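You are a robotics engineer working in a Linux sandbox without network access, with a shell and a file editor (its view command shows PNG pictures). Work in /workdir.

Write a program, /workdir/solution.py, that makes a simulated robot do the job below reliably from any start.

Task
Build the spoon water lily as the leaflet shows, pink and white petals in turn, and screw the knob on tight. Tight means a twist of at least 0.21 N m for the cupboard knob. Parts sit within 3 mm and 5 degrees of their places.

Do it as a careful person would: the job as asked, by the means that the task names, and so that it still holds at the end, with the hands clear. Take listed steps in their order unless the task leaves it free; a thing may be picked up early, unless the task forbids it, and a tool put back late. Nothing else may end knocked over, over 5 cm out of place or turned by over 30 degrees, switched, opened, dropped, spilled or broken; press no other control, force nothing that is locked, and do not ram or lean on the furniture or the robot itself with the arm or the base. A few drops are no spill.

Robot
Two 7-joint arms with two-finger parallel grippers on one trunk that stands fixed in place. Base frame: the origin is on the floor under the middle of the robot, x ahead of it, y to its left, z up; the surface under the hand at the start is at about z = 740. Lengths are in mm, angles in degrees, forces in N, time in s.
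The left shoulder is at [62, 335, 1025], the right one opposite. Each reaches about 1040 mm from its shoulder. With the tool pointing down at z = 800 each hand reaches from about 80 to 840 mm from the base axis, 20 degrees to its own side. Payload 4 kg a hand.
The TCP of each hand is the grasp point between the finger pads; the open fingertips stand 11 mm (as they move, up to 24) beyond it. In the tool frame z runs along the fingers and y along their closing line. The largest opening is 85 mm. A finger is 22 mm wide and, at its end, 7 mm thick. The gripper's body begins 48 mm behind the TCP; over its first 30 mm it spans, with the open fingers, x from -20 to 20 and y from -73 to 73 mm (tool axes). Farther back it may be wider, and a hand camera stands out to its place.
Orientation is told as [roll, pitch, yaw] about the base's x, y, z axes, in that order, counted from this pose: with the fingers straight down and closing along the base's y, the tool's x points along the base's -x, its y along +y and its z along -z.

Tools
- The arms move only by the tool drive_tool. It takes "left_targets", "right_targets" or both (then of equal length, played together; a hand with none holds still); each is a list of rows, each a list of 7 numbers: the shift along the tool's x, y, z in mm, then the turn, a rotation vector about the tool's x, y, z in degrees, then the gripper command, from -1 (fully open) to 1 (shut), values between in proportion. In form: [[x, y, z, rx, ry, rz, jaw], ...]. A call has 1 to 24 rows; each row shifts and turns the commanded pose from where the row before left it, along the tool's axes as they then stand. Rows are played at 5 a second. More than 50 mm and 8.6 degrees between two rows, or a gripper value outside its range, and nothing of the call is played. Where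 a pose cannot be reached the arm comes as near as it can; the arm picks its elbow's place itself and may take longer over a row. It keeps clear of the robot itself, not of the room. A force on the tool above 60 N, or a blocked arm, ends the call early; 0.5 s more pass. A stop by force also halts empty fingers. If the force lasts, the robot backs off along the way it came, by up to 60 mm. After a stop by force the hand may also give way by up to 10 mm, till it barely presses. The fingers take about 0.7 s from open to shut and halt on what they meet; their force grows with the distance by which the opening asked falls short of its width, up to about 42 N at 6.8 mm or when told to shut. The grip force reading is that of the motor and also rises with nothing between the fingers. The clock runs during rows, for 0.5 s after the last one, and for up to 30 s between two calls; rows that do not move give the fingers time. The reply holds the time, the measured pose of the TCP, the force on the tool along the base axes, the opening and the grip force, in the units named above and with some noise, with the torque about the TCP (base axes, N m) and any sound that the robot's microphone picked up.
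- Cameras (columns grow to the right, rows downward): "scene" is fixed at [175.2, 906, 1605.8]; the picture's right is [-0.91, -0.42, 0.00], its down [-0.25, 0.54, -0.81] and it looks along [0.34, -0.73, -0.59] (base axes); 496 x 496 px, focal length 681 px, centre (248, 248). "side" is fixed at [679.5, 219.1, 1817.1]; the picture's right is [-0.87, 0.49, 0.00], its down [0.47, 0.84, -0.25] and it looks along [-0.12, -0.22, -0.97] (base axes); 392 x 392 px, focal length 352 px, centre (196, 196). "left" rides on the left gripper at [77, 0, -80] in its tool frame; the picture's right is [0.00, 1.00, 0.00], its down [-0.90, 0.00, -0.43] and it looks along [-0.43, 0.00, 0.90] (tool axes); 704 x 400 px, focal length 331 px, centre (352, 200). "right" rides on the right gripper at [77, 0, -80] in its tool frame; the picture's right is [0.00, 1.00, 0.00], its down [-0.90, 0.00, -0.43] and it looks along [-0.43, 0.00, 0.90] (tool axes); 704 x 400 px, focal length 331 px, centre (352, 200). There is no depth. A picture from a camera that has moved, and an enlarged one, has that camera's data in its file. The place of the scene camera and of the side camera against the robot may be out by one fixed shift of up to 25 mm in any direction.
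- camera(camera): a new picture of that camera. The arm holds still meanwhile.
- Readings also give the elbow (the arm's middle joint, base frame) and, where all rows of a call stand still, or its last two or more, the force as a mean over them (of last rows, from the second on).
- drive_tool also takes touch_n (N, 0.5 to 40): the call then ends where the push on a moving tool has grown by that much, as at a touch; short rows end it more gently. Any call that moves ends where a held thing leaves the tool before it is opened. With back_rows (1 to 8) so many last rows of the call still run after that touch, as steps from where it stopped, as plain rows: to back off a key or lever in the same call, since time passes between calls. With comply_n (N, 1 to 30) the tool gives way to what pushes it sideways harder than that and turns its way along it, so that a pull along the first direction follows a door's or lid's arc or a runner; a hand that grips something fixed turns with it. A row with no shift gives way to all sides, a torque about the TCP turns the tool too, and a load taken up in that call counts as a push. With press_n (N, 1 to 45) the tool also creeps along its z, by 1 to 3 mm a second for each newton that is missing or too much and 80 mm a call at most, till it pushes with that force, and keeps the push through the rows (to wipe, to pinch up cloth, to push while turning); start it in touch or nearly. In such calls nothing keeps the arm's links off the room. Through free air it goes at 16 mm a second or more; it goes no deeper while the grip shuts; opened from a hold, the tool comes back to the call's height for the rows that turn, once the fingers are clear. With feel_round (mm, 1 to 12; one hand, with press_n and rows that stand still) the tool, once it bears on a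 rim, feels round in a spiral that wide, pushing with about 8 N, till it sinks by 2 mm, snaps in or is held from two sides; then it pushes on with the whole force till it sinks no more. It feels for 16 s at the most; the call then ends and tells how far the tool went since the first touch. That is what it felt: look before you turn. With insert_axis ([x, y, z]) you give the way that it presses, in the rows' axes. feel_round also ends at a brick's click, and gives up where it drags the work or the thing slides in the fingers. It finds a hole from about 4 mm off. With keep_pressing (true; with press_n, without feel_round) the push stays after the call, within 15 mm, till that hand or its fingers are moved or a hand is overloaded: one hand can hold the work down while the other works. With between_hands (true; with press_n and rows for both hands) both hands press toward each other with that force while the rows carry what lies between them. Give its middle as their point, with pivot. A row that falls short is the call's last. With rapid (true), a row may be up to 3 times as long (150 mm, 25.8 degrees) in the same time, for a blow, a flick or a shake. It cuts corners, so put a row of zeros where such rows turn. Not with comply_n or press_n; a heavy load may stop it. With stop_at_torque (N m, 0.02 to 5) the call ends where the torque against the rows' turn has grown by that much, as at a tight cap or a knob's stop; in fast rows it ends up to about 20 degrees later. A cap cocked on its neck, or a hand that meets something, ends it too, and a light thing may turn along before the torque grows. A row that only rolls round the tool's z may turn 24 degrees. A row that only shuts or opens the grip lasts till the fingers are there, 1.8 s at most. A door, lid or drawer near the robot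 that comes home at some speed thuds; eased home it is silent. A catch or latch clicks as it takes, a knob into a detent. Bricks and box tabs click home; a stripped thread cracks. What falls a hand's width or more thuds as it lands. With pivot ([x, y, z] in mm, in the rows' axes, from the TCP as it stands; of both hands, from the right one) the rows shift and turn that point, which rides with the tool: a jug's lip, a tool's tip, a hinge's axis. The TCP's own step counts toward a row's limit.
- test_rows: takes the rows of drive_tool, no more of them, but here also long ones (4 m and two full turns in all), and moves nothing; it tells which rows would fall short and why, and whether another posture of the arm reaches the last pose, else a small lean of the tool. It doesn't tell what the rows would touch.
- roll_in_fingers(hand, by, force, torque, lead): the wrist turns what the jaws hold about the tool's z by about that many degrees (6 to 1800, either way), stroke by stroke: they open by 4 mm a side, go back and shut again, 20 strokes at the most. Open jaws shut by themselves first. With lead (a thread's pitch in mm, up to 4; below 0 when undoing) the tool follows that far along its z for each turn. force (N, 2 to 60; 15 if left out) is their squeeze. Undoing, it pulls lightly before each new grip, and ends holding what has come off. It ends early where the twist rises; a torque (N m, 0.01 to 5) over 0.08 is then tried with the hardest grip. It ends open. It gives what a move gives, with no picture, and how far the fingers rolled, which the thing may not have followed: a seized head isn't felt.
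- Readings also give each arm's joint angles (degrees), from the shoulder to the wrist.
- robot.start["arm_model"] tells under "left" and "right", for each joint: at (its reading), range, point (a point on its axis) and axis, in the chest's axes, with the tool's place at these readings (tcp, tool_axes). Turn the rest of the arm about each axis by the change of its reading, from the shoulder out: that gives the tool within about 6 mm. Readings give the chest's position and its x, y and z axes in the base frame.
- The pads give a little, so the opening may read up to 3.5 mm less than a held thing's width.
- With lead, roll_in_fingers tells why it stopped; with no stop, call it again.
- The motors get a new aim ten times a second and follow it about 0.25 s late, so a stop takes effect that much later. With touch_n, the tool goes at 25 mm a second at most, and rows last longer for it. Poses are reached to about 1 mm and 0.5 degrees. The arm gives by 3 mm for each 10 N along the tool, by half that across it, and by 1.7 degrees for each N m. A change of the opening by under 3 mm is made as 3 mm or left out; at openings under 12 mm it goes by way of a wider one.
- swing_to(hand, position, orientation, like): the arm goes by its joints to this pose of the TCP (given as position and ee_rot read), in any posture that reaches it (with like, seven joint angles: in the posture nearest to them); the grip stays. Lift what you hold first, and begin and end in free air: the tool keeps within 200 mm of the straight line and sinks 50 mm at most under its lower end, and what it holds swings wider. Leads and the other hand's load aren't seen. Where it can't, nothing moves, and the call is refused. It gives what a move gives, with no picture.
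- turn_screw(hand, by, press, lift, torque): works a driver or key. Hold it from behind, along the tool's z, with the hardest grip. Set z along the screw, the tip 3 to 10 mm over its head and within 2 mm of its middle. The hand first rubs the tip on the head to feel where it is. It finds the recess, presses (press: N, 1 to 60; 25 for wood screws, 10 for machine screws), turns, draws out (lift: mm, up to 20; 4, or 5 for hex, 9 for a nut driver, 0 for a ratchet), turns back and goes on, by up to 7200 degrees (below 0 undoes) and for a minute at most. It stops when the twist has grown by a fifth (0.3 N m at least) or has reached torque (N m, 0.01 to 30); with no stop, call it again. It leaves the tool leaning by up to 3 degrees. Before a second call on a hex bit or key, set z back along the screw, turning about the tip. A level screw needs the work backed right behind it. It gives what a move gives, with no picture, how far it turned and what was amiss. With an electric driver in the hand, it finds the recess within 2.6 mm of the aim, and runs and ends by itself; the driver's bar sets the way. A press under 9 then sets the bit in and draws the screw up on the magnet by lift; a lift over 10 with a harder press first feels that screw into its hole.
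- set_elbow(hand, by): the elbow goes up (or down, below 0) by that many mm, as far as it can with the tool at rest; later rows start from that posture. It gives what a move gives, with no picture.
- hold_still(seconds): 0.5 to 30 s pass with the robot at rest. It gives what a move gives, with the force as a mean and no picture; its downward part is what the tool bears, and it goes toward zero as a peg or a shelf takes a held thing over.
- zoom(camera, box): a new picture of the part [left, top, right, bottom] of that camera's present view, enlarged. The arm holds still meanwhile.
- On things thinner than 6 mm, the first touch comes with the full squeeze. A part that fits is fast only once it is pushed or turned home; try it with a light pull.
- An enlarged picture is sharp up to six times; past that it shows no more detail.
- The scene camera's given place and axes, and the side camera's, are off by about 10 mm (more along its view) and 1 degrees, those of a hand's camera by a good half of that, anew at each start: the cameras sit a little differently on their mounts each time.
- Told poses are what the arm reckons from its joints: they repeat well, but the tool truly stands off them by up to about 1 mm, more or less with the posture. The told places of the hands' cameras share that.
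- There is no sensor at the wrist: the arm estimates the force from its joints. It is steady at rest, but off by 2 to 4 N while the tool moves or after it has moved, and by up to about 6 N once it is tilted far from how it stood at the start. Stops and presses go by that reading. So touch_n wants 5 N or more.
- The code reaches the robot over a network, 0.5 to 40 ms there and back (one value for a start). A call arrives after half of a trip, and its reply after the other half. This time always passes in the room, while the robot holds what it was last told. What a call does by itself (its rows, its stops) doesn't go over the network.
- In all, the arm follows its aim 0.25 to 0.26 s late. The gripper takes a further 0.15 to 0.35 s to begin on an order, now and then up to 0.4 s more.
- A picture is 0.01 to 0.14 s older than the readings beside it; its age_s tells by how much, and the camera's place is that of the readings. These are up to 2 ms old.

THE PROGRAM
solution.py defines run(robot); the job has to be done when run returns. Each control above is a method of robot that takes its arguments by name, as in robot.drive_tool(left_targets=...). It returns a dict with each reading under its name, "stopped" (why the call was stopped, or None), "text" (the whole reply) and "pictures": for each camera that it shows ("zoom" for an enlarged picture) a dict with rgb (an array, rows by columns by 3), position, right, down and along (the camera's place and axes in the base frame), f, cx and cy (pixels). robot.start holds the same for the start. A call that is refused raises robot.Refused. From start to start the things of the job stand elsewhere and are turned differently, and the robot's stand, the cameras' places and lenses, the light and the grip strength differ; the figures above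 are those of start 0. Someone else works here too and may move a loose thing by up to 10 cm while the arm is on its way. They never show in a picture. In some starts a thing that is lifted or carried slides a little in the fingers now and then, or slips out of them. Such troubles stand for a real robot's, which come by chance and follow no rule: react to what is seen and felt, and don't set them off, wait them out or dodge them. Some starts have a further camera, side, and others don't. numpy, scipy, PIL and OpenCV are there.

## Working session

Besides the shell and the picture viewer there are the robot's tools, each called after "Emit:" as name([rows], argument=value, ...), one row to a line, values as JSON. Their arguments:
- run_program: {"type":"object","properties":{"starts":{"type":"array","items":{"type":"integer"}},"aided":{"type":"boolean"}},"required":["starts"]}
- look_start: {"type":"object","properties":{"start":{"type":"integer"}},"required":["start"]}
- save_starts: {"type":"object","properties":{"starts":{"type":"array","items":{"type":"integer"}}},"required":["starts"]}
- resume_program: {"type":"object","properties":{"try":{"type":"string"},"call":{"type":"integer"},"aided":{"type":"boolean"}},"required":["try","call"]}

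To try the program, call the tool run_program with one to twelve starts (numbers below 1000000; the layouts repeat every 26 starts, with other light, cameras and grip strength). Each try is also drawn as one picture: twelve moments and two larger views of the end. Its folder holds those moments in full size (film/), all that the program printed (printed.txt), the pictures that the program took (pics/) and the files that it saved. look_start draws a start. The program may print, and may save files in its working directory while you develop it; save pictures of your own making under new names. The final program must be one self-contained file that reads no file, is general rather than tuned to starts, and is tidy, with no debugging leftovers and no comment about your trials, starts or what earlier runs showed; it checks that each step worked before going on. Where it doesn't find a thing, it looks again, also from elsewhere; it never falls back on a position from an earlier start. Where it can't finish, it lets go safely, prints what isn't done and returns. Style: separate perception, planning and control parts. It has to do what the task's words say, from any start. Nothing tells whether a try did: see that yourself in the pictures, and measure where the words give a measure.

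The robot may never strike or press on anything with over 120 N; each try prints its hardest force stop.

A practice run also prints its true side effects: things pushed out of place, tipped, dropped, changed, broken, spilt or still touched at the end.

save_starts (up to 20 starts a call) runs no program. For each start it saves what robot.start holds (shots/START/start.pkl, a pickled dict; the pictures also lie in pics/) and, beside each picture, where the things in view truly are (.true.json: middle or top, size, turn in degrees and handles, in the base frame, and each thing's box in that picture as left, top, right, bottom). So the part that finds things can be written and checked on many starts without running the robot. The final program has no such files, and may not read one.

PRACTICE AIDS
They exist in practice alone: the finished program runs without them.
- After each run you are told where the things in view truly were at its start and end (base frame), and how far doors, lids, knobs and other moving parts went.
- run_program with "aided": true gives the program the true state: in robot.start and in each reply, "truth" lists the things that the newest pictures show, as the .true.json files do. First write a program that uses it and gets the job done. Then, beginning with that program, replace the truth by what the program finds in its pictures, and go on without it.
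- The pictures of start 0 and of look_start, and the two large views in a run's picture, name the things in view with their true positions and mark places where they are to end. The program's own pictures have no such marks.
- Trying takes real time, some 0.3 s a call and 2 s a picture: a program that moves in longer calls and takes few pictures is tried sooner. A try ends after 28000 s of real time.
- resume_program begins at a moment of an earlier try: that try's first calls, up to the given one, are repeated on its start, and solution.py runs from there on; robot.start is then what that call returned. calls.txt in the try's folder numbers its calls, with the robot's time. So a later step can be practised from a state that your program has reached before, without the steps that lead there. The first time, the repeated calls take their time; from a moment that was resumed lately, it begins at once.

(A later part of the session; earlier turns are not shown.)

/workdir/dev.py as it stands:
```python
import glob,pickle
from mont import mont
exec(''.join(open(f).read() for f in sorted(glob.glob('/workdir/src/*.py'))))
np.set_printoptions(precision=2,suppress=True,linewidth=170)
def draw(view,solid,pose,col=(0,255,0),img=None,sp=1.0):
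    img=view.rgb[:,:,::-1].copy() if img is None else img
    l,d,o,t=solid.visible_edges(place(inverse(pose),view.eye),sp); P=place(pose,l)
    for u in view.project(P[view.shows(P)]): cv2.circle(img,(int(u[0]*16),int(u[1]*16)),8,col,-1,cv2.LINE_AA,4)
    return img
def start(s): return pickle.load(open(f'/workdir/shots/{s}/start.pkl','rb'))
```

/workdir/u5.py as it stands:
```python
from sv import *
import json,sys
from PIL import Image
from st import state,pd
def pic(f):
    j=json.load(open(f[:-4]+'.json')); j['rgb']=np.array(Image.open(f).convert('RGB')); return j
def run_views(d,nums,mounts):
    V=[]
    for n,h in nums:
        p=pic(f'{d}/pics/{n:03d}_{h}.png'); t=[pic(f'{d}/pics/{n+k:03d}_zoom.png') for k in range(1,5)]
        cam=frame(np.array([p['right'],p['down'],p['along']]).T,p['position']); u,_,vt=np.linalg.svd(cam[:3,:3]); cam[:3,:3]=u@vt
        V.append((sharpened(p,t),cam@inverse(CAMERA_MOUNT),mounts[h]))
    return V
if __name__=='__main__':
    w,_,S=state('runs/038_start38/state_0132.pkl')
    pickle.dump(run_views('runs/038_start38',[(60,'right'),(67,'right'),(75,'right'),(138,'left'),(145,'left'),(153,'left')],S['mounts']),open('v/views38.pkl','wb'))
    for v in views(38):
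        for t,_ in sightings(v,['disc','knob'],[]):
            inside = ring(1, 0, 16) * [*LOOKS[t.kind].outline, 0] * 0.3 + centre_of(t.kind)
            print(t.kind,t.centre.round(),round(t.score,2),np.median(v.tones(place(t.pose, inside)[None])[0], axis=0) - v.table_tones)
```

```bash
cd /workdir && cat src/d_find.py src/d_world.py
```

```text
# ======================================================================================
# Perception: finding the things on the table
# ======================================================================================

@dataclass
class Looks:
    """How a kind of thing shows from above and how it may lie."""
    count: int
    contrast: tuple             # the mix of light, red and yellow in which it stands out
    outline: tuple              # length and breadth
    red: tuple                  # its tones against the table's: least and most
    yellow: tuple
    turns: tuple = (0,)         # the turns against its outline that are worth a try
    rests: tuple = ((0, 0),)    # pitch, and height over the table
    hues: tuple = (-180, 180)   # the angle from red toward yellow
    topples: tuple = ()         # the pitches at which it may lie after a fall
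    edgewise: tuple = ()        # its outline if it stands on its rim

    def suits(self, tones):
        _, red, yellow = tones
        return all(least < value < most for value, (least, most) in (
            (red, self.red), (yellow, self.yellow), (heading([red, yellow]), self.hues)))


FOUND, LIKELY, SURE = 0.5, 0.7, 0.77        # the scores of a fit from which on a find counts as such
SPOON_WAYS = (0, -20, 20, 180, 160, 200), ((25, 0), (5, 15), (193.5, 0))
LOOKS = {
    "stand": Looks(1, (-0.5, 0, -1), (119, 119), (-0.35, 0.1), (-0.7, -0.08)),
    "long rack": Looks(1, (-0.2, 0, -1), (80, 230), (-0.3, 0.1), (-0.6, -0.05), (0, -4, 4)),
    "short rack": Looks(1, (-0.2, 0, -1), (80, 146), (-0.3, 0.1), (-0.6, -0.05), (0, -4, 4)),
    "tin": Looks(1, (0, -1, 0), (112, 112), (-2.0, -0.25), (-0.6, 0.4), (0, 6, 12)),
    "large hub": Looks(1, (0, 2.5, 1.5), (76, 76), (0.03, 0.45), (-0.1, 0.5), (0, 11, 22, 34),
                       topples=(180, 152, 90), edgewise=(88, 36)),
    "small hub": Looks(1, (0, 2.5, 1.5), (56, 56), (0.03, 0.45), (-0.1, 0.5), (0, 15, 30, 45),
                       topples=(180, 125, 90), edgewise=(64, 36)),
    "disc": Looks(1, (0, 0, 1), (52, 52), (-0.2, 0.25), (0.05, 3.0), hues=(69, 135),
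                  topples=(180, 90), edgewise=(58, 22)),
    "knob": Looks(1, (0, 0.8, 0.6), (32, 32), (0.1, 1.5), (0.1, 3.0), (0, 15, 30), topples=(180, 90, 59)),
    "pink spoon": Looks(4, (0, 1.3, -0.7), (55, 38), (0.12, 1.0), (-0.6, -0.05), *SPOON_WAYS),
    "white spoon": Looks(4, (0.5, 0, -1.6), (55, 38), (-0.25, 0.06), (-0.6, -0.05), *SPOON_WAYS),
    "teaspoon": Looks(6, (0, 0.4, -0.8), (41, 28), (0.0, 0.9), (-1.8, -0.35), *SPOON_WAYS),
}


@dataclass(eq=False)
class Thing:
    kind: str
    pose: np.ndarray
    score: float = 0.0
    evidence: float = 0.0       # the score's excess, weighted by how much edge it rests on

    @property
    def solid(self):
        return SHAPES[self.kind]

    @property
    def points(self):
        return place(self.pose, self.solid.points)

    @property
    def middle(self):
        return place(self.pose, self.solid.middle)

    @property
    def centre(self):
        return place(self.pose, centre_of(self.kind))


def gap_between(thing, pose):
    """How far the points of a thing are, at the most, from where this pose puts them."""
    return np.linalg.norm(place(pose, thing.solid.points) - thing.points, axis=1).max()


class Grid:
    """Square cells over the table."""

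    def __init__(self, low, high, cell):
        self.low, self.cell = np.array(low, float), cell
        self.shape = tuple(np.ceil((high - self.low) / cell).astype(int))

    def points(self, z):
        cells = np.indices(self.shape).transpose(1, 2, 0)
        return np.dstack([self.low + (cells + 0.5) * self.cell, np.full(self.shape, z)])

    def cells(self, points):
        return np.clip(((points[..., :2] - self.low) / self.cell).astype(int), 0, np.array(self.shape) - 1)


class TopView:
    """The tones that some views show, redrawn as from straight above."""

    CELL = 2.0

    def __init__(self, views, z=TABLE + 12):
        rim = np.vstack([view.at_height(corners(*zip((0, 0), view.size), [0])[:, :2], z) for view in views])
        low, high = np.clip([rim.min(0)[:2], rim.max(0)[:2]], *ROOM)
        self.points = Grid(low, high + 4 * self.CELL, self.CELL).points(z)
        total, count = 0.0, 0
        for view in views:
            seen = view.overlooks(self.points)
            total, count = total + (view.tones(self.points) - view.table_tones) * seen[..., None], count + seen
        self.tones = (total / np.maximum(count, 1)[..., None]).astype(np.float32)
        self.seen = cv2.erode((count > 0).astype(np.uint8), np.ones((5, 5), np.uint8))

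    def match(self, contrast, line, angles, blur):
        """The best places and turns for a line that has more of the contrast on its left."""
        blur /= self.CELL
        slopes = np.stack(np.gradient(cv2.GaussianBlur(self.tones @ np.float32(contrast), (0, 0), blur)))
        slopes *= self.seen / np.sqrt((slopes ** 2).sum(0) + (0.035 / blur) ** 2)
        responses = []
        for angle in angles:
            turned = place(turn(Z, angle), line) / self.CELL
            spots, index = along_segments(turned[:-1], turned[1:], 0.5)
            inward = np.cross(Z, unit(np.diff(turned, axis=0)))[index] / len(index)
            reach = int(np.abs(spots).max()) + 2
            kernels = np.zeros((2 * reach + 1, 2 * reach + 1, 3), np.float32)
            np.add.at(kernels, tuple((spots[:, :2].round().astype(int) + reach).T), inward)
            responses.append(sum(cv2.filter2D(slopes[k], -1, kernels[..., k], borderType=cv2.BORDER_CONSTANT)
                                 for k in (0, 1)))
        best, which = np.max(responses, axis=0), np.argmax(responses, axis=0)
        peaks = np.argwhere((best == cv2.dilate(best, np.ones((21, 21), np.uint8))) & (best > 0.4))
        peaks = sorted(map(tuple, peaks), key=lambda cell: -best[cell])
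        return [(self.points[cell], angles[which[cell]]) for cell in peaks]

    def spot(self, kind, outline):
        """The places and turns at which a kind of thing may show with that outline."""
        if "rack" in kind:
            line, angles = corners([-1, 1], [-1, 1], [0])[[0, 2, 3, 1, 0]], range(0, 180, 5)
        else:
            line, angles = ring(1, 0)[[*range(32), 0]], range(0, 180, 15 if np.ptp(outline) else 180)
        return self.match(LOOKS[kind].contrast, line * [*outline, 0] / 2, angles, min(outline) / 18)


def hub_for(kind):
    return "small hub" if kind == "teaspoon" else "large hub"


def centre_of(kind):
    """The point of a thing that lies in the middle of its outline."""
    solid = SHAPES[kind]
    return solid.bowl[:3, 3] if isinstance(solid, Spoon) else solid.middle * [1, 1, 0] + 12 * Z


def resting_pose(kind, turned, height, view, point):
    """The pose of a thing so turned and so high over the table that the view shows it at that point."""
    pose = shift(0, 0, height - height_over_table(kind, turned)) @ turned
    centre = place(pose, centre_of(kind))
    return shift(view.at_height(view.project(point), centre[2]) - centre) @ pose


def lying_poses(kind, view, point, angle):
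    """The usual ways in which a thing lies."""
    return [resting_pose(kind, turn(Z, angle + extra) @ turn(Y, pitch), height, view, point)
            for (pitch, height), extra in itertools.product(LOOKS[kind].rests, LOOKS[kind].turns)]


def toppled_poses(kind, pitch, view, point):
    """The ways in which a round part may lie at this pitch after a fall."""
    return [resting_pose(kind, turn(Z, angle) @ turn(Y, pitch), 0, view, point)
            for angle in (LOOKS[kind].turns if pitch == 180 else range(0, 360, 30))]


def tumbled_poses(spoon):
    """Poses of a spoon with its bowl where it seems to be, tipped every way."""
    return [shift(spoon.centre) @ turn(Z, heading(spoon.pose[:, 0]) + angle) @ turn(Y, pitch) @ turn(X, roll)
            @ inverse(spoon.solid.bowl) for angle in (0, 180) for pitch in (-25, 5, 35) for roll in range(0, 360, 45)]


def has_colour(kind, view, pose, outline):
    inside = ring(1, 0, 16) * [*outline, 0] * 0.3 + centre_of(kind)
    return LOOKS[kind].suits(np.median(view.tones(place(pose, inside)[None])[0], axis=0) - view.table_tones)


def as_obstacles(things):
    return [(thing.solid, thing.pose) for thing in things]


def height_over_table(kind, pose):
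    return place(pose, SHAPES[kind].points)[:, 2].min() - TABLE


def settled(kind, pose):
    """The pose of a lying thing, freed of what can only be an error of measurement."""
    if "spoon" not in kind and not 8 < tilt_of(pose) < 172:
        pose = shift(pose[:3, 3]) @ turn(Z, heading(pose[:, 0])) @ turn(X, 180 * (tilt_of(pose) > 90))
    return raised(pose, max(-height_over_table(kind, pose), 0))


def grounded(thing, view):
    """A view tells depth worst: a thing that seems to hover just over the table lies farther down."""
    height, way = height_over_table(thing.kind, thing.pose), unit(thing.centre - view.eye) - Z
    return shift(way * (1 - height) / way[2]) @ thing.pose if 1 < height < 7 else thing.pose


def is_toppled(thing):
    return tilt_of(thing.pose) > (90 if "spoon" in thing.kind else 20)


def lying_slack(thing, doubt):
    """How far off a lying thing may be: spoons and toppled parts can lie askew, all else lies flat."""
    askew = "spoon" in thing.kind or is_toppled(thing)
    return doubt * np.array([1, 1, 1, 1.2, 1.5, 2] if askew else [2, 2, 0.4, 0.15, 0.15, 2])


def fit_lying(kind, guesses, views, blurs, others, former=None):
    """The likeliest way in which a loose thing lies: not in the table, rather upright than not,
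    and rather as it was thought to lie."""
    def doubt(pose):
        return (0.005 * max(-3 - height_over_table(kind, pose), 0) + 0.04 * (tilt_of(pose) > 90)
                + (0.02 if former and gap_between(former, pose) > 8 else 0))

    blurs, slack = (SHAPES[kind].radius / 11, *blurs), lying_slack(Thing(kind, guesses[0]), 4)
    fit = best_fit(SHAPES[kind], guesses, views, slack, blurs, as_obstacles(others), doubt=doubt)
    return Thing(kind, settled(kind, fit.pose), fit.score, (fit.score - FOUND) * fit.count)


def or_toppled(thing, seen_in, views, blurs, others):
    """A round part as it has been fitted, or toppled if that suits the views better."""
    pitches = LOOKS[thing.kind].topples
    other = max((fit_lying(thing.kind, toppled_poses(thing.kind, pitch, seen_in, thing.centre), views, blurs, others)
                 for pitch in pitches), key=lambda other: other.score, default=thing)
    unpropped = any(abs(tilt_of(other.pose) - pitch) < 6 for pitch in pitches)
    better = other.evidence > (1.15 if unpropped else 1.6) * thing.evidence
    return other if better and other.score > max(0.65, thing.score - 0.05) else thing


def refit_lying(thing, seen_in, views, blurs, others):
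    """The same for a thing that one view has shown at about its place."""
    guesses = lying_poses(thing.kind, seen_in, thing.centre, heading(thing.pose[:, 0]))
    seen = fit_lying(thing.kind, guesses + [thing.pose], views, blurs, others, thing if len(views) == 1 else None)
    if "spoon" in thing.kind and seen.score < SURE:
        other = fit_lying(thing.kind, tumbled_poses(seen), views, blurs, others)
        seen = other if other.score > seen.score + 0.05 else seen
    return or_toppled(seen, seen_in, views, blurs, others)


def stands_in_line(thing, point, view):
    back = inverse(thing.pose)
    return thing.solid.hides(place(back, [point - 30 * unit(view.eye - point)]), place(back, view.eye))[0]


def sightings(view, kinds, known):
    """Loose things of these kinds in a view, other than the known things."""
    def candidates(kind, outline, covers):
        guesses = (lying_poses(kind, view, point, angle) for point, angle in top.spot(kind, outline)
                   if not any(stands_in_line(thing, point, view) for thing in covers))
        likely = (poses for poses in guesses if has_colour(kind, view, poses[0], outline))
        for poses in itertools.islice(likely, LOOKS[kind].count + 3):
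            thing = fit_lying(kind, poses, [view], blurs, covers)
            thing = thing if thing.score > SURE else or_toppled(thing, view, [view], blurs, covers)
            if thing.score > FOUND:
                yield thing

    top, blurs, found = TopView([view]), (2, 1.2, 0.8, 0.5), []
    for kind in kinds:
        looks, covers = LOOKS[kind], [thing for thing in known if "rack" not in thing.kind or "rack" in kind]
        things = list(candidates(kind, looks.outline, covers))
        if looks.edgewise and all(thing.score < SURE for thing in things):
            things += filter(is_toppled, candidates(kind, looks.edgewise, covers))
        found += things
    return [(thing, view) for thing in found]


def same_place(a, b):
    """Whether two sightings must be of one thing."""
    if ("rack" in a.kind) != ("rack" in b.kind):
        return False
    return np.linalg.norm((a.centre - b.centre)[:2]) < 0.35 * (LOOKS[a.kind].outline[1] + LOOKS[b.kind].outline[1])


def merged(found, views, known):
    """The best sightings, as many of each kind as are still missing, fitted to all views at once."""
    chosen = []
    for thing, view in sorted(found, key=lambda sighting: -sighting[0].score):
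        have = known + [other for other, _ in chosen]
        if (sum(other.kind == thing.kind for other in have) < LOOKS[thing.kind].count
                and not any(same_place(thing, other) for other, _ in chosen)):
            chosen.append((thing, view))
    return [refit_lying(thing, view, [view for view in views if view.frames(thing.points).any()], (2.5, 1.5, 1),
                        known + [other for other, _ in chosen if other is not thing]) for thing, view in chosen]


def find_leaflet(views):
    edge = np.array([[0.0, 210, 0], [0, -210, 0]])
    guesses = [shift(*point[:2], TABLE) @ turn(Z, angle) @ shift(0, aside, 0)
               for point, angle in TopView(views).match((0, 0, -1), edge, range(-40, 41, 2), 3)[:8]
               for aside in (-30, 0, 30)]
    fit = guesses and best_fit(SHAPES["leaflet"], guesses, views, [15, 30, 3, 0.5, 2, 4], (10, 5, 3, 2))
    return [Thing("leaflet", fit.pose, fit.score)] if fit and fit.score > FOUND else []


def largest_patch(mask):
    _, labels, stats, _ = cv2.connectedComponentsWithStats(mask.astype(np.uint8))
    return labels == 1 + stats[1:, cv2.CC_STAT_AREA].argmax()


def opened(mask, size):
    return cv2.morphologyEx(mask.astype(np.uint8), cv2.MORPH_OPEN, np.ones((size, size), np.uint8)) > 0


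class Ground:
    """The bare table, and how high walls and unknown things may stand on it."""

    TALLEST, WALL = 200, 1000
    FITTINGS = (90, 1380)       # how far they may stand out from a wall, and from what height on
    SURELY_FREE = (790, 510)    # the space ahead and to each side that the robot stands in

    def __init__(self):
        self.grid = Grid(*ROOM, 5.0)
        self.heights, self.edges, self.walls = np.zeros(self.grid.shape, np.float32), None, None

    def enclose(self, walls):
        self.walls = np.array(walls, float)
        self.heights[(self.grid.points(0)[..., :2] @ self.walls[:, :2].T + self.walls[:, 2] > 0).any(2)] = self.WALL

    def glance(self, views):
        """Till the table is measured, the arms keep to as much of its breadth as these views show."""
        (ahead, aside), points = self.SURELY_FREE, self.grid.points(TABLE)
        seen = points[opened(self.seen_bare(views, points), 9)][:, 1]
        self.enclose([[1, 0, -ahead]] + [[0, side, -np.max(side * seen - 25, initial=aside)] for side in (-1, 1)])

    def measure(self, views, things):
        points = self.grid.points(TABLE)
        bare = largest_patch(opened(self.seen_bare(views, points), 3))
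        self.edges = ConvexHull(points[bare][:, :2]).equations
        beyond = self.beyond_edges(points)
        doubtful = ~bare & (beyond.max(2) < -15)
        doubtful[doubtful] = np.any([view.shows(points[doubtful], as_obstacles(things), 8.0) for view in views], axis=0)
        unknown = opened(doubtful, 3)
        for height in range(10, self.TALLEST + 1, 10):
            self.heights[unknown] = height
            unknown &= ~self.seen_bare(views, points + height * Z)
        self.enclose(self.edges[self.edges[:, 2] < -450])

    def room_by_walls(self, points):
        """How far points are from the space along the walls in which hooks and rails may hang."""
        depth, lowest = self.FITTINGS
        aside = -(points[..., :2] @ self.walls[:, :2].T + self.walls[:, 2]).max(-1) - depth
        return np.hypot(np.maximum(aside, 0), np.maximum(lowest - points[..., 2], 0))

    def near(self, thing):
        return np.linalg.norm((self.grid.points(0) - thing.middle)[..., :2], axis=2) < thing.solid.radius + 25

    def explain(self, thing):
        """What stood unknown at the place of a newly found thing was that thing."""
        self.heights[self.near(thing) & (self.heights < self.WALL)] = 0

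    def unknown_places(self):
        """The middles of the unknown things, the nearest to the robot first."""
        unknown = (0 < self.heights) & (self.heights < self.WALL)
        middles = cv2.connectedComponentsWithStats(unknown.astype(np.uint8))[3]
        points = [np.r_[self.grid.low + (middle[::-1] + 0.5) * self.grid.cell, TABLE] for middle in middles[1:]]
        return sorted(points, key=np.linalg.norm)

    def beyond_edges(self, points):
        return points[..., :2] @ self.edges[:, :2].T + self.edges[:, 2]

    def inset(self, points):
        """How far points are from the table's nearest edge."""
        return -self.beyond_edges(points).max(-1)

    @staticmethod
    def seen_bare(views, points):
        """Whether in some view the line of sight through each point ends on the table."""
        return np.any([view.overlooks(points) & view.shows_wood(points) for view in views], axis=0)


# ======================================================================================
# Perception: what is known of the table
# ======================================================================================

class World:
    """The loose things, the lily as far as it is built, and what else stands in the way."""

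    def __init__(self):
        self.fixed, self.loose, self.lily, self.ground = [], [], [], Ground()
        self.held = None        # the thing in the fingers, in the tool's frame
        self.vanished = []      # things that a new look did not find at their places
        self.moved = collections.defaultdict(lambda: np.zeros(3))       # how far the hands have moved each kind

    @property
    def things(self):
        return self.fixed + self.loose + self.lily

    @property
    def crown(self):
        """The topmost of the parts on the rod."""
        return [thing for thing in self.lily if "spoon" not in thing.kind][-1]

    def others(self, *things):
        return [thing for thing in self.things if thing not in things]

    def lying(self, *kinds):
        return [thing for thing in self.loose if thing.kind in kinds]

    def built(self, *kinds):
        return [thing for thing in self.lily if thing.kind in kinds]

    def petals_of(self, part):
        return [thing for thing in self.lily if "spoon" in thing.kind and hub_for(thing.kind) == part.kind]

    def forget(self, thing):
        self.loose = [other for other in self.loose if other is not thing]

    def missing(self):
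        known = [thing.kind for thing in [*self.things, self.held] if thing]
        return [kind for kind, looks in LOOKS.items() if known.count(kind) < looks.count]

    def survey(self, views):
        """Takes in views that cover the whole table."""
        self.fixed = find_leaflet(views) or self.fixed
        self.ground.heights[:] = 0
        self.review(views)
        self.ground.measure(views, self.things)

    def review(self, views):
        """Follows the things in new views: forgets those that have left, and adds those newly seen."""
        if self.lily and self.seen_at(self.crown, views) is None:
            self.follow_lily(views)
        for thing in list(self.loose):
            pose = self.seen_at(thing, views)
            if pose is None:
                self.loose.remove(thing)
                self.vanished.append(thing)
            elif gap_between(thing, pose) > 4:
                thing.pose = settled(thing.kind, pose)
        kinds = self.missing()
        if kinds:
            found = [(thing, view) for view in views for thing, view in sightings(view, kinds, self.things)
                     if not self.may_deceive(thing)]
            for thing in merged(found, views, self.things):
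                self.loose.append(thing)
                self.ground.explain(thing)

    def may_deceive(self, thing):
        """Whether a doubtful sighting is among unknown things, or where such sightings have come to nothing."""
        vain = sum(other.kind == thing.kind and np.linalg.norm(other.centre - thing.centre) < 60
                   for other in self.vanished)
        return (thing.score < LIKELY and self.ground.heights[self.ground.near(thing)].any()
                or thing.score < SURE and vain > 2)

    def seen_at(self, thing, views):
        """A thing's pose as far as the views tell, or None if it is no longer at its place."""
        others = as_obstacles(self.others(thing))
        views = [view for view in views if view.shows(thing.points, others).mean() > 0.8]
        if not views:
            return thing.pose
        fit = fit_solid(thing.solid, thing.pose, views, lying_slack(thing, 1.5), (2, 1.2, 0.9), others, 2.0)
        return fit.pose if fit.score > 0.4 and gap_between(thing, fit.pose) < 7 else None

    def follow_lily(self, views, load=()):
        """Looks for the lily round its last place; returns whether it is found."""
        crown = self.crown
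        spots = [spot for spot, _ in TopView(views, crown.centre[2]).spot(crown.kind, LOOKS[crown.kind].outline)
                 if np.linalg.norm(spot - crown.centre) < 140]
        guesses = [shift(spot - crown.centre) @ crown.pose @ turn(Z, angle - LOOKS[crown.kind].turns[-1] / 2)
                   for spot in spots[:3] for angle in LOOKS[crown.kind].turns]
        fit = best_fit(crown.solid, [crown.pose, *guesses], views, lying_slack(crown, 4), (5, 2, 1.2, 0.8),
                       [*as_obstacles(self.others(*self.lily)), *load])
        if fit.score > FOUND:
            alike = len(crown.solid.slots) if self.petals_of(crown) else 1
            motions = [fit.pose @ turn(Z, 360 / alike * k) @ inverse(crown.pose) for k in range(alike)]
            motion = max(motions, key=lambda motion: self.petals_seen(motion, views))
            for thing in self.lily:
                thing.pose = motion @ thing.pose
        return fit.score > FOUND

    def petals_seen(self, motion, views):
        """How often a petal shows its colour at the place where this motion of the lily takes it."""
        return sum(has_colour(petal.kind, view, motion @ petal.pose, LOOKS[petal.kind].outline)
                   for petal in self.petals_of(self.crown) for view in views)

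    def move_lily(self, part, pose):
        """The lily follows one of its parts to a new place; a hub's petals also turn with it."""
        riders = [part, *self.petals_of(part)]
        turned, moved = pose @ inverse(part.pose), shift((pose - part.pose)[:3, 3])
        for thing in self.lily:
            thing.pose = (turned if thing in riders else moved) @ thing.pose
```

```bash
cd /workdir && cat src/c_fit.py; cat hooks.py
```

```text
# ======================================================================================
# Perception: pictures, and solids fitted to their edges
# ======================================================================================

TONES = np.array([[1 / 3, 1, 0.5], [1 / 3, -1, 0.5], [1 / 3, 0, -1]], np.float32)  # light, red, yellow


class View:
    """A picture of a hand camera, with the tool's pose and the fingers that stand before the lens."""

    def __init__(self, picture, tool, mount, fingers=None):
        self.rgb = picture["rgb"]
        self.focal = float(picture["f"])
        self.centre = np.array([picture["cx"], picture["cy"]]) - 0.5
        self.size = np.array(self.rgb.shape[1::-1])
        self.tool, self.mount = tool, mount
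        self.smooth = cv2.GaussianBlur(self.rgb.astype(np.float32), (0, 0), 0.9) + 12.0
        self.fingers = fingers

    @property
    def camera(self):
        return self.tool @ self.mount

    @property
    def eye(self):
        return self.camera[:3, 3]

    def project(self, points):
        local = place(inverse(self.camera), points)
        return local[..., :2] / np.maximum(local[..., 2:], 1.0) * self.focal + self.centre

    def rays(self, pixels):
        flat = (np.asarray(pixels, float) - self.centre) / self.focal
        return np.concatenate([flat, np.ones_like(flat[..., :1])], -1) @ self.camera[:3, :3].T

    def at_height(self, pixels, z):
        rays = self.rays(pixels)
        return self.eye + rays * (z - self.eye[2]) / np.minimum(rays[..., 2:], -1e-3)

    def scale_at(self, point):
        """Pixels per mm."""
        return self.focal / max((point - self.eye) @ self.camera[:3, 2], 1.0)

    def frames(self, points):
        pixels = self.project(points)
        return ((pixels > 3) & (pixels < self.size - 4)).all(-1)

    def free_of_fingers(self):
        mask = np.ones(self.rgb.shape[:2], np.uint8)
        for piece in self.fingers.pieces:
            grown = piece.points + 2 * np.sign(piece.points - piece.middle)
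            pixels = np.clip(self.project(place(self.tool, grown)), -1e5, 1e5).astype(np.int32)
            cv2.fillConvexPoly(mask, cv2.convexHull(pixels), 0)
        return mask

    def overlooks(self, points):
        """A quick test whether points far below the fingers are in the picture."""
        columns, rows = np.moveaxis(np.clip(self.project(points), 0, self.size - 1).astype(int), -1, 0)
        return self.frames(points) & (self.free_of_fingers[rows, columns] > 0)

    def shows(self, points, others=(), grow=1.0):
        """Whether each point is in the picture, with neither the fingers nor others before it."""
        seen = self.frames(points)
        for solid, pose in [*([(self.fingers, self.tool)] if self.fingers else []), *others]:
            back = inverse(pose)
            if seen.any():
                seen[seen] = ~solid.hides(place(back, points[seen]), place(back, self.eye), grow)
        return seen

    def sample(self, pixels):
        pixels = pixels.astype(np.float32)
        return cv2.remap(self.smooth, pixels[..., 0], pixels[..., 1], cv2.INTER_LINEAR,
                         borderMode=cv2.BORDER_REPLICATE)

    def tones(self, points):
        """Light, red and yellow at rows and columns of points."""
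        return np.log(self.sample(self.project(points))) @ TONES

    def shows_wood(self, points):
        """Whether rows and columns of points have the table's colour, or what glare leaves of it."""
        light, red, yellow = (self.tones(points) - self.table_tones).transpose(2, 0, 1)
        r, g, b = self.sample(self.project(points)).transpose(2, 0, 1)
        return (((np.abs(red) < 0.1) & (-0.12 < yellow) & (yellow < 0.22) & (light > -1.2))
                | ((r > 260) & (g > 235) & (0.7 * g < b) & (b < 0.96 * g)))

    def table_tones(self):
        """The wooden table is the largest of the yellowish areas."""
        tones = np.log(self.smooth[::8, ::8]).reshape(-1, 3) @ TONES
        order = np.argsort(tones[:, 2])
        return np.median(tones[order[int(0.55 * len(order)):int(0.9 * len(order))]], axis=0)


def sharpened(picture, tiles):
    """One large picture from enlargements of the parts of a picture, lit as that picture is."""
    side = round(len(tiles) ** 0.5)
    rough = cv2.resize(picture["rgb"], None, fx=side, fy=side).astype(np.float32)
    parts = [part for row in np.vsplit(rough, side) for part in np.hsplit(row, side)]
    for part, tile in zip(parts, tiles):
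        fine = tile["rgb"].astype(np.float32)
        part[:] = fine * (cv2.GaussianBlur(part, (0, 0), 8) + 1) / (cv2.GaussianBlur(fine, (0, 0), 8) + 1)
    return {"rgb": np.clip(rough, 0, 255).astype(np.uint8), **{key: picture[key] * side for key in ("f", "cx", "cy")}}


def edge_strength(tags, slopes):
    """How much a change of (brightness, redness, yellowness), going outward, suits each tag."""
    light, red, yellow = slopes.transpose(2, 0, 1)
    plain = np.sqrt(light ** 2 + 2 * red ** 2 + 2 * yellow ** 2)
    suited = {
        "hole": 0.6 * light,
        "pink": 0.7 * yellow - 1.3 * red,
        "purple": 0.8 * yellow - 0.4 * red,
        "white": np.maximum(1.6 * yellow - 0.5 * light, -light),
        "green": red,
        "orange": np.maximum(-0.8 * red - 0.6 * yellow, 0.35 * plain),
        "yellow": -yellow,
        "wood": np.maximum(-2.5 * red - 1.5 * yellow, 0.5 * plain),
        "black": 0.5 * light + yellow,
    }
    strength = plain
    for tag in set(tags) & set(suited):
        strength = np.where((tags == tag)[:, None], np.maximum(suited[tag], 0), strength)
    return strength


class Edges:
    """A solid's visible edge points in one view, and the picture's edges found across each."""

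    CHOICES = 4

    def __init__(self, view, solid, pose, reach, others=(), spacing=1.5):
        local, direction, outward, tags = solid.visible_edges(place(inverse(pose), view.eye), spacing)
        seen = view.shows(place(pose, local), others)
        self.view, self.local, self.tags = view, local[seen], tags[seen]
        self.scale = view.scale_at(place(pose, solid.middle))
        self.pixels = view.project(place(pose, self.local))
        run = view.project(place(pose, self.local + 0.1 * direction[seen])) - self.pixels
        self.normals = unit(run[:, ::-1] * [1, -1])
        out = view.project(place(pose, self.local + 0.1 * outward[seen])) - self.pixels
        self.normals *= np.where((out * self.normals).sum(1) < 0, -1, 1)[:, None]
        self.offsets = self.weights = np.zeros((0, self.CHOICES))
        if len(self.local):
            self.search(int(np.clip(reach * self.scale, 4, 70)))

    def search(self, reach):
        steps = np.arange(-reach - 2, reach + 3)
        lines = self.pixels[:, None] + steps[None, :, None] * self.normals[:, None]
        beside = self.normals[:, None, ::-1] * [1, -1]
        profile = sum(self.view.sample(lines + k * beside) for k in (-1.5, 0, 1.5)) / 3
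        level = cv2.blur(profile, (13, 1), borderType=cv2.BORDER_REPLICATE)[:, 1:-1]
        strength = edge_strength(self.tags, (profile[:, 2:] - profile[:, :-2]) / (2 * level) @ TONES)
        before, here, after = strength[:, :-2], strength[:, 1:-1], strength[:, 2:]
        peaks = np.where((here > before) & (here >= after), here, 0)
        exact = steps[2:-2] + 0.5 * (before - after) / np.minimum(before - 2 * here + after, -1e-9)
        best = np.argsort(-peaks, axis=1)[:, :self.CHOICES]
        power = np.take_along_axis(peaks, best, 1) ** 2
        self.offsets = np.where(power > 0, np.take_along_axis(exact, best, 1), 0) / self.scale
        self.weights = power / (power + 0.03 ** 2) * np.sqrt(power / (power.max(1, keepdims=True) + 1e-9))

    def travel(self, pose):
        """How far each point has moved across its edge, in mm, if the solid has this pose."""
        return ((self.view.project(place(pose, self.local)) - self.pixels) * self.normals).sum(1) / self.scale

    def pull(self, travel, blur):
        """For each point the gap to the edge that it most likely belongs to, and the trust in it."""
        gaps = self.offsets - travel[:, None]
        odds = self.weights * np.exp(-0.5 * (gaps / max(blur, 0.7 / self.scale)) ** 2)
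        total = odds.sum(1)
        return (odds * gaps).sum(1) / (total + 1e-9), total / (total + 0.15)


@dataclass
class Fit:
    pose: np.ndarray
    score: float                # share of the visible edge points that lie on an edge
    count: int
    shares: dict                # that share for each tag


def nudged(pose, pivot, step):
    """The pose shifted by step[:3] and turned by step[3:] about a point of it, in its own axes."""
    return pose @ shift(pivot + step[:3]) @ turn(step[3:]) @ shift(-pivot)


def fit_solid(solid, pose, views, slack, blurs=(3.0, 1.5, 0.7, 0.3), others=(), spacing=1.5):
    """Moves a solid onto the edges in the views. Slack is the doubt about the first pose:
    three shifts and three turns in the solid's own axes."""
    step, probes = np.zeros(6), np.eye(6) * 0.01
    stiffness = np.diag(1 / np.square(slack))
    for blur in blurs:
        now = nudged(pose, solid.middle, step)
        edges = [Edges(view, solid, now, 3 * blur + 0.5, others, spacing) for view in views]
        slopes = np.vstack([np.stack([e.travel(nudged(pose, solid.middle, step + probe)) / 0.01
                                      for probe in probes], 1) for e in edges])
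        for _ in range(5):
            now = nudged(pose, solid.middle, step)
            gaps, trust = np.hstack([e.pull(e.travel(now), blur) for e in edges])
            weighted = slopes.T * trust / (2 * blur) ** 2
            step = step + np.linalg.solve(weighted @ slopes + stiffness, weighted @ gaps - stiffness @ step)
    pose = nudged(pose, solid.middle, step)
    trust = np.hstack([e.pull(e.travel(pose), blurs[-1])[1] for e in edges])
    tags = np.hstack([e.tags for e in edges])
    shares = {tag: float(trust[tags == tag].mean()) for tag in set(tags)}
    return Fit(pose, float(trust.sum() / (len(trust) + 5)), len(trust), shares)


def best_fit(solid, poses, views, slack, blurs=(3.0, 1.5, 0.7, 0.3), others=(), finalists=3, doubt=lambda pose: 0):
    """The best fit from many first guesses: all are tried roughly, the best few finely."""
    def merit(fit):
        return fit.score - doubt(fit.pose)

    spacing = max(solid.radius / 25, 1.0)
    rough = [fit_solid(solid, pose, views, slack, blurs[:2], others, 2 * spacing) for pose in poses]
    return max((fit_solid(solid, fit.pose, views, slack, blurs[1:], others, spacing)
                for fit in sorted(rough, key=merit)[-finalists:]), key=merit)


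def fit_mount(marks):
    """Where the camera truly sits on the hand, and the largest miss of that fit. Each mark is a pose
    of the tool, and where one and the same point then lay in the camera's frame."""
    def mount(x):
        return CAMERA_MOUNT @ shift(x[:3]) @ turn(x[3:6])

    def misses(x):
        gaps = [(place(inverse(tool @ mount(x)), x[6:]) - seen, unit(seen)) for tool, seen in marks]
        return np.concatenate([gap - 0.8 * (gap @ depth) * depth for gap, depth in gaps])

    first = np.r_[np.zeros(6), place(marks[0][0] @ CAMERA_MOUNT, marks[0][1])]
    best = least_squares(lambda x: np.r_[misses(x) / 0.2, x[:6] / [4, 4, 8, 0.6, 0.6, 0.6]], first).x
    return mount(best), np.abs(misses(best)).max()
import pickle,time,os,traceback,builtins,zlib,base64
_S=pickle.loads(zlib.decompress(base64.b64decode(_RESUME))) if _RESUME else None
np.set_printoptions(precision=2,suppress=True,linewidth=200)
_STOP=10**9
_LOG=open('log.txt','w'); _T={'calls':_S['calls'] if _S else 0,'job':None,'n':0,'fit':None}
def _log(*a):
    j=_T['job']; builtins.print(f"[{_T['calls']} {j.hand.readings['time_s'] if j else 0:.0f}s]",*a,file=_LOG,flush=True)
def print(*a): _log('PRINT',*a); builtins.print(f"[{_T['calls']}]",*[str(x)[:110] for x in a])
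def _pd(p): return f"{p[:3,3].round(1)} yaw{heading(p[:,0]):.1f} tilt{tilt_of(p):.1f}"
class _Robot:
    def __init__(s,r):
        s._r=r; s.start=dict(r.start); s.Refused=r.Refused
        if _S: s.start.update(arm_model=_S['start']['arm_model'],pictures={n:{**p,'rgb':np.zeros((400,704,3),np.uint8)} for n,p in _S['start']['pictures'].items()}); s.start={**_S['start'],**s.start}; s.start.update(r.hold_still(seconds=0.5) if 'left_position' not in r.start else {}) 
        _T['start']={**{k:v for k,v in s.start.items() if k not in('pictures','truth')},'pictures':{n:{a:b for a,b in p.items() if a!='rgb'} for n,p in s.start['pictures'].items() if n in('left','right')}}
    def __getattr__(s,n):
        def f(**k):
            try: r=getattr(s._r,n)(**k)
            except s.Refused as e:
                h=_T['job'].hand; _log('   REFUSED',n,e,'from',h.posture,h.pose[:3,3],{a:np.array(b) for a,b in k.items() if a in('like','position','orientation')},'other',[(o.posture,o.pose[:3,3]) for o in _T['job'].hands.values() if o is not h]); raise
            _T['calls']+=1
            hp=r.get('hardest press of base, trunk or arm so far',_T.get('hp'))
            if hp!=_T.get('hp'):
                _T['hp']=hp; print('PRESS',hp,n); _log('   PRESS',hp,n,{a:np.array(b) for a,b in k.items() if a in('like','position','orientation')},'before',_T.get('last'),'now',[(r.get(h+'_joint angles'),r.get(h+'_position'),r.get(h+'_elbow')) for h in('left','right')])
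            _T['last']=[(r.get(h+'_joint angles'),r.get(h+'_position')) for h in('left','right')]
            if _T['calls']>_STOP: raise SystemExit
            if r.get('stopped') or 'sound' in str(list(r)) or n=='roll_in_fingers' or 'feel_round' in k:
                h=_T['job'].hand.name; _log('   call',n,{a:b for a,b in k.items() if a in('touch_n','press_n','feel_round','stop_at_torque')},'stopped:',str(r.get('stopped')).replace('the force on the tool changed by as much as was asked','touch').split('; the commanded')[0],{a:b for a,b in r.items() if not a.startswith(('left','right','chest')) and not a.startswith(('stopped','hardest')) and a not in('text','pictures','time_s','truth')},r.get(h+'_position'),r.get(h+'_force'),r.get(h+'_width'),r.get(h+'_ft_torque'))
            return r
        return f
def _draw(view,solid,pose,tag):
    img=view.rgb[:,:,::-1].copy(); l,d,o,t=solid.visible_edges(place(inverse(pose),view.eye),1.5); P=place(pose,l)
    for u in view.project(P[view.shows(P)]): cv2.circle(img,(int(u[0]*16),int(u[1]*16)),10,(0,255,0),-1,cv2.LINE_AA,4)
    os.makedirs('fit',exist_ok=True); cv2.imwrite(f"fit_{_T['calls']:04d}_{tag}.jpg",img,[1,80])
_fs,_bf=fit_solid,best_fit
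def fit_solid(solid,pose,views,*a,**k):
    f=_fs(solid,pose,views,*a,**k); _T['fit']=(solid,views[-1],f); return f
def best_fit(solid,poses,views,*a,**k):
    f=_bf(solid,poses,views,*a,**k); _T['fit']=(solid,views[-1],f); return f
def _wrap(cls,name,before=None,after=None,pic=False):
    old=getattr(cls,name)
    def f(s,*a,**k):
        b=before(s,*a,**k) if before else None; t=time.process_time()
        try: r=old(s,*a,**k)
        except Setback:
            if pic and _T['fit']: so,v,ft=_T['fit']; _draw(v,so,ft.pose,name+'_FAIL'); _log('  ',name,'FAIL score %.2f n%d'%(ft.score,ft.count),_pd(ft.pose))
            raise
        sc=''
        if pic: so,v,ft=_T['fit']; sc='score %.2f n%d'%(ft.score,ft.count); _draw(v,so,ft.pose,name)
        if after: _log('  ',name,after(s,b,r,*a,**k),sc,'cpu%.0f'%(time.process_time()-t) if time.process_time()-t>3 else '')
        return r
    setattr(cls,name,f)
def _dd(a,b): d=inverse(a)@b; return f"d={d[:3,3]} r={rotation_vector(d).round(1)}"
def _gd(g,T): u=-g.tool[:3,2]; return 'pitch%.0f roll%.0f w%.0f lean%.0f'%(np.degrees(np.arctan2(u[0],u[2])),np.degrees(np.arcsin(u[1])),g.width,angle_between(T[:3,2],-Z))
def _state(j):
    w=j.world; pickle.dump({'fixed':[(t.kind,t.pose,t.score) for t in w.fixed],'loose':[(t.kind,t.pose,t.score) for t in w.loose],'lily':[(t.kind,t.pose,t.score) for t in w.lily],'H':w.ground.heights.astype(np.int16),'E':w.ground.edges,'mounts':{n:h.mount for n,h in j.hands.items()},'hand':j.hand.name,'start':_T['start']},open(f"state_{_T['calls']:04d}.pkl",'wb'))
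_wrap(Job,'reach_for',lambda s,p:(_log('TAKE',p.hand,p.thing.kind,_pd(p.thing.pose),_gd(p.grasp,p.thing.pose@p.grasp.tool),'direct' if p.direct else 'DRAG' if p.pull is not None else 'RELAY' if p.seats else 'CLEAR','slot',p.seats[0].slot if p.seats else None,'cost %.1f'%p.cost),_state(s)))
_wrap(Job,'take',None,lambda s,b,r,p:f'width {s.hand.opening}')
_wrap(Job,'drag',None,lambda s,b,r,p:f'pull {p.pull} moved {dict(s.world.moved)}')
_wrap(Job,'lose',lambda s,t,why:_log('   LOSE',t.kind,_pd(t.pose),'opening',s.hand.opening))
_wrap(Job,'let_go',lambda s,r:s.hand.pose@s.world.held.pose,lambda s,b,r,*a:_pd(b))
_wrap(Job,'recover',lambda s:(_state(s),_log('   at',s.hand.name,s.hand.posture.round(),s.hand.pose[:3,3].round(),'open',s.hand.opening)))
_rv=World.review
def _review(w,views):
    old=list(w.loose); P={t:t.pose for t in old}; _rv(w,views)
    ch=[f'-{t.kind} {_pd(t.pose)}' for t in old if t not in w.loose]+[f'+{t.kind} {_pd(t.pose)} s{t.score:.2f}' for t in w.loose if t not in old]+[f'~{t.kind} {_dd(P[t],t.pose)}' for t in w.loose if t in old and t.pose is not P[t]]
    if ch and len(views)<6: _log('   review','; '.join(ch))
World.review=_review
_wrap(Job,'close_in',lambda s,t,g:t.pose,lambda s,b,r,t,g:_dd(b,t.pose),True)
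_wrap(Job,'check_hold',lambda s:(s.world.held.pose,s.firm),lambda s,b,r:_dd(b[0],s.world.held.pose)+(' UNFIRM' if b[1] and not s.firm else ''),True)
_wrap(Job,'measure_base',lambda s,t,*a:t.pose,lambda s,b,r,t,*a:_dd(b,t.pose),True)
_wrap(Job,'insert',None,lambda s,b,r,seat:'slot %s lean %.0f '%(r.slot,angle_between(s.hand.pose[:3,2],-Z))+_dd(r.pose,s.hand.pose@s.world.held.pose)+f' F={s.hand.reading("force")}')
def _cf(s,b,r,kind,seats,views):
    if r: t=s.world.lily[-1]; return _dd(min(seats,key=lambda q:np.linalg.norm(q.pose-t.pose)).pose,_T['fit'][2].pose if len(seats)==1 else t.pose)
    return 'FAIL '+kind+' '+_pd(_T['fit'][2].pose)
_wrap(Job,'confirm',None,_cf,True)
_wrap(Job,'line_up',lambda s,p:misalignment(s.world),lambda s,b,r,p:'LINE %.1f -> %.1f'%(b,misalignment(s.world)),True)
_wrap(Job,'push',None,lambda s,b,r,p:f'pull {p.pull}')
_wrap(Job,'calibrate_on',None,lambda s,b,r,t:f'{t.kind} {_pd(t.pose)} {r} {_dd(CAMERA_MOUNT,s.hand.mount)} miss {_T.get("miss")}')
_fm=fit_mount
def fit_mount(m): r=_fm(m); _T['miss']=(len(m),round(r[1],2)); return r
_wrap(Job,'survey',None,lambda s,b,r:f'missing {s.world.missing()}')
_wrap(Job,'look_over',None,lambda s,b,r,p,*a:f'{p.round()} {s.world.missing()}')
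_wrap(Job,'tighten',lambda s:s.hand.pose,lambda s,b,r:f'{r:.3f} {_dd(b,s.hand.pose)}')
_wrap(Job,'find_lily',lambda s:s.world.crown.pose,lambda s,b,r:_dd(b,s.world.crown.pose),True)
_init=Job.__init__
def _i(s,r):
    _init(s,r); _T['job']=s
    if _S:
        w=s.world; w.fixed,w.loose,w.lily=([Thing(*t) for t in _S[k]] for k in('fixed','loose','lily')); w.ground.heights=_S['H'].astype(np.float32); w.ground.edges=_S['E']; w.ground.walls=_S['E'][_S['E'][:,2]<-450]
        for n,h in s.hands.items(): h.mount=_S['mounts'][n]
        s.hand=s.hands[_S['hand']]
Job.__init__=_i
_run=run
def run(robot):
    try: _run(_Robot(robot))
    except Exception: _log(traceback.format_exc()); raise
    finally: _state(_T['job']); _log('END cpu %.0f'%time.process_time())
```

```bash
cd /workdir && ls runs | tail -20 && python lg.py -b runs/059_start188 | cut -c1-170 | grep -v ' call \|tighten\|survey' | head -60; cat vw.py; cat st.py
```

```text
056_start176
056_start177
056_start178
056_start179
057_start156
058_start156
059_start180
059_start181
059_start182
059_start183
059_start184
059_start185
059_start186
059_start187
059_start188
059_start189
059_start190
059_start191
060_start190
061_start190
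== runs/059_start188
105 l tin (519,-129) t0 p28 l33 sN c0.1 in[-0.6,0.3,-2.5] ok.58[-0.1,-0.2,-1.1|0.4]
380 l white (807,391) t25 p5 l30 s6 c0.4
     390 583s LOSE white spoon [807.4 391.3 741.8] yaw-131.3 tilt24.8 opening 19.1 close_in!.35
     390 583s PRINT Trying again: the white spoon is no longer where it was.
     408 597s review +white spoon [810.7 440.7 761.6] yaw-151.8 tilt166.9 s0.84
579 l white (810,440) t167 p155 l12 RELAY w10 s6 c5.2
     627 880s review +white spoon [ 539.8 -138.3 761.1] yaw135.0 tilt166.8 s0.83
627 r white (539,-138) t167 p-135 l58 RELAY w10 s6 c4.6 close_in!.69
     639 908s PRINT Trying again: the white spoon lies otherwise than it seemed.
640 l white (539,-140) t15 p5 l20 s6 c0.7 close_in!.79
     653 934s PRINT Trying again: the white spoon lies otherwise than it seemed.
654 r white (539,-138) t166 p-135 l59 RELAY w10 s6 c5.6 close_in!.71
     666 958s PRINT Trying again: the white spoon lies otherwise than it seemed.
667 r white (539,-140) t15 p-5 l10 s6 c1.3 close_in!.82
     678 979s PRINT Trying again: the white spoon lies otherwise than it seemed.
679 r white (537,-139) t166 p-135 l59 RELAY w10 s6 c6.6 cl.73[-0.1,1.1,-3.7|1.4,-2.6,0.5]
963 l teaspoon (466,75) t27 p-0 l27 s4 c1.4
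     987 1385s REFUSED swing_to it found no way there; nothing moved from [ 7.2 21.3 -28.6 128. 79. 9. -71.2] [454.2 89. 894.1] {'position': array([671.23, 191.54, 912.05
1059 r teaspoon (808,-223) t27 p-34 l27 RELAY w8 s5 c3.9 ch.61[0.3,5.6,-0.1|10.6,-0.7,-4.9] ch.78[-0.5,4.3,1.6|10.4,-0.2,1.2]
1154 r disc (373,-249) t0 p5 l10 sN c0.6 cl.82[1.2,-2.3,-1.5|-0.0,0.0,-1.6] ch.80[1.6,-0.4,-0.7|1.0,-0.6,-0.8] in[0.3,0.3,-2.3] ok.83[-0.1,0.3,-1.8|0.8]
1197 l knob (489,185) t0 p-0 l0 sN c0.3 T in[-0.1,-0.7,0.3]
from u5 import *
import re,os,functools
@functools.cache
def picmap(d):
    calls=[int(l.split()[0]) for l in open(d+'/calls.txt') if l.split()[-1] in('zoom','camera')]
    files=sorted([f for f in glob.glob(d+'/pics/*.png') if not os.path.basename(f).startswith('000_')],key=lambda f:int(os.path.basename(f).split('_')[0]))
    assert len(calls)==len(files),(len(calls),len(files))
    return dict(zip(calls,files))
def view_of(d,call,mount,opening):
    p=pic(picmap(d)[call]); cam=frame(np.array([p['right'],p['down'],p['along']]).T,p['position']); u,_,vt=np.linalg.svd(cam[:3,:3]); cam[:3,:3]=u@vt
    return View(p,cam@inverse(CAMERA_MOUNT),mount,fingers_solid(round(opening)))
def takes(d):
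    out=[]
    for l in open(d+'/log.txt'):
        m=re.match(r'\[(\d+) \d+s\] TAKE (\w+) ([a-z ]+) \[(.*?)\].* pitch([-\d]+) roll([-\d]+) w(\d+) ',l)
        if m: out.append(dict(call=int(m[1]),hand=m[2],kind=m[3],pitch=int(m[5]),roll=int(m[6]),w=int(m[7]),lines=[],head=l.strip()))
        elif out: out[-1]['lines'].append((int(l[1:].split()[0]),l.split('] ',1)[1].strip()))
    return out
if __name__=='__main__':
    S=collections.defaultdict(list)
    for d in sorted(glob.glob('runs/05[13]_*')):
        for t in takes(d):
            for c,l in t['lines']:
                if l.startswith('check_hold'):
                    sc=float(re.search(r'score ([\d.]+)',l)[1]); S[t['kind']].append(sc)
                    if ('UNFIRM' in l or sc<0.6) and not(d.endswith('155') and c>1200): print(d[-3:],c,t['kind'],t['pitch'],t['roll'],t['w'],l[10:])
    for k,v in S.items(): print(k,len(v),np.percentile(v,[0,2,10,50,90]))
from dev import *
def state(f):
    S=pickle.load(open(f,'rb')); w=World(); w.fixed,w.loose,w.lily=([Thing(*t) for t in S[k]] for k in('fixed','loose','lily')); w.ground.heights=S['H'].astype(np.float32); w.ground.edges=S['E']
    if S['E'] is not None: w.ground.walls=S['E'][S['E'][:,2]<-450]
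    return w,Planner(w,{h:Arm(S['start'],h,w.ground) for h in('left','right')}),S
def pd(p): return f"{p[:3,3].round(1)} yaw{heading(p[:,0]):.1f} tilt{tilt_of(p):.1f}"
```

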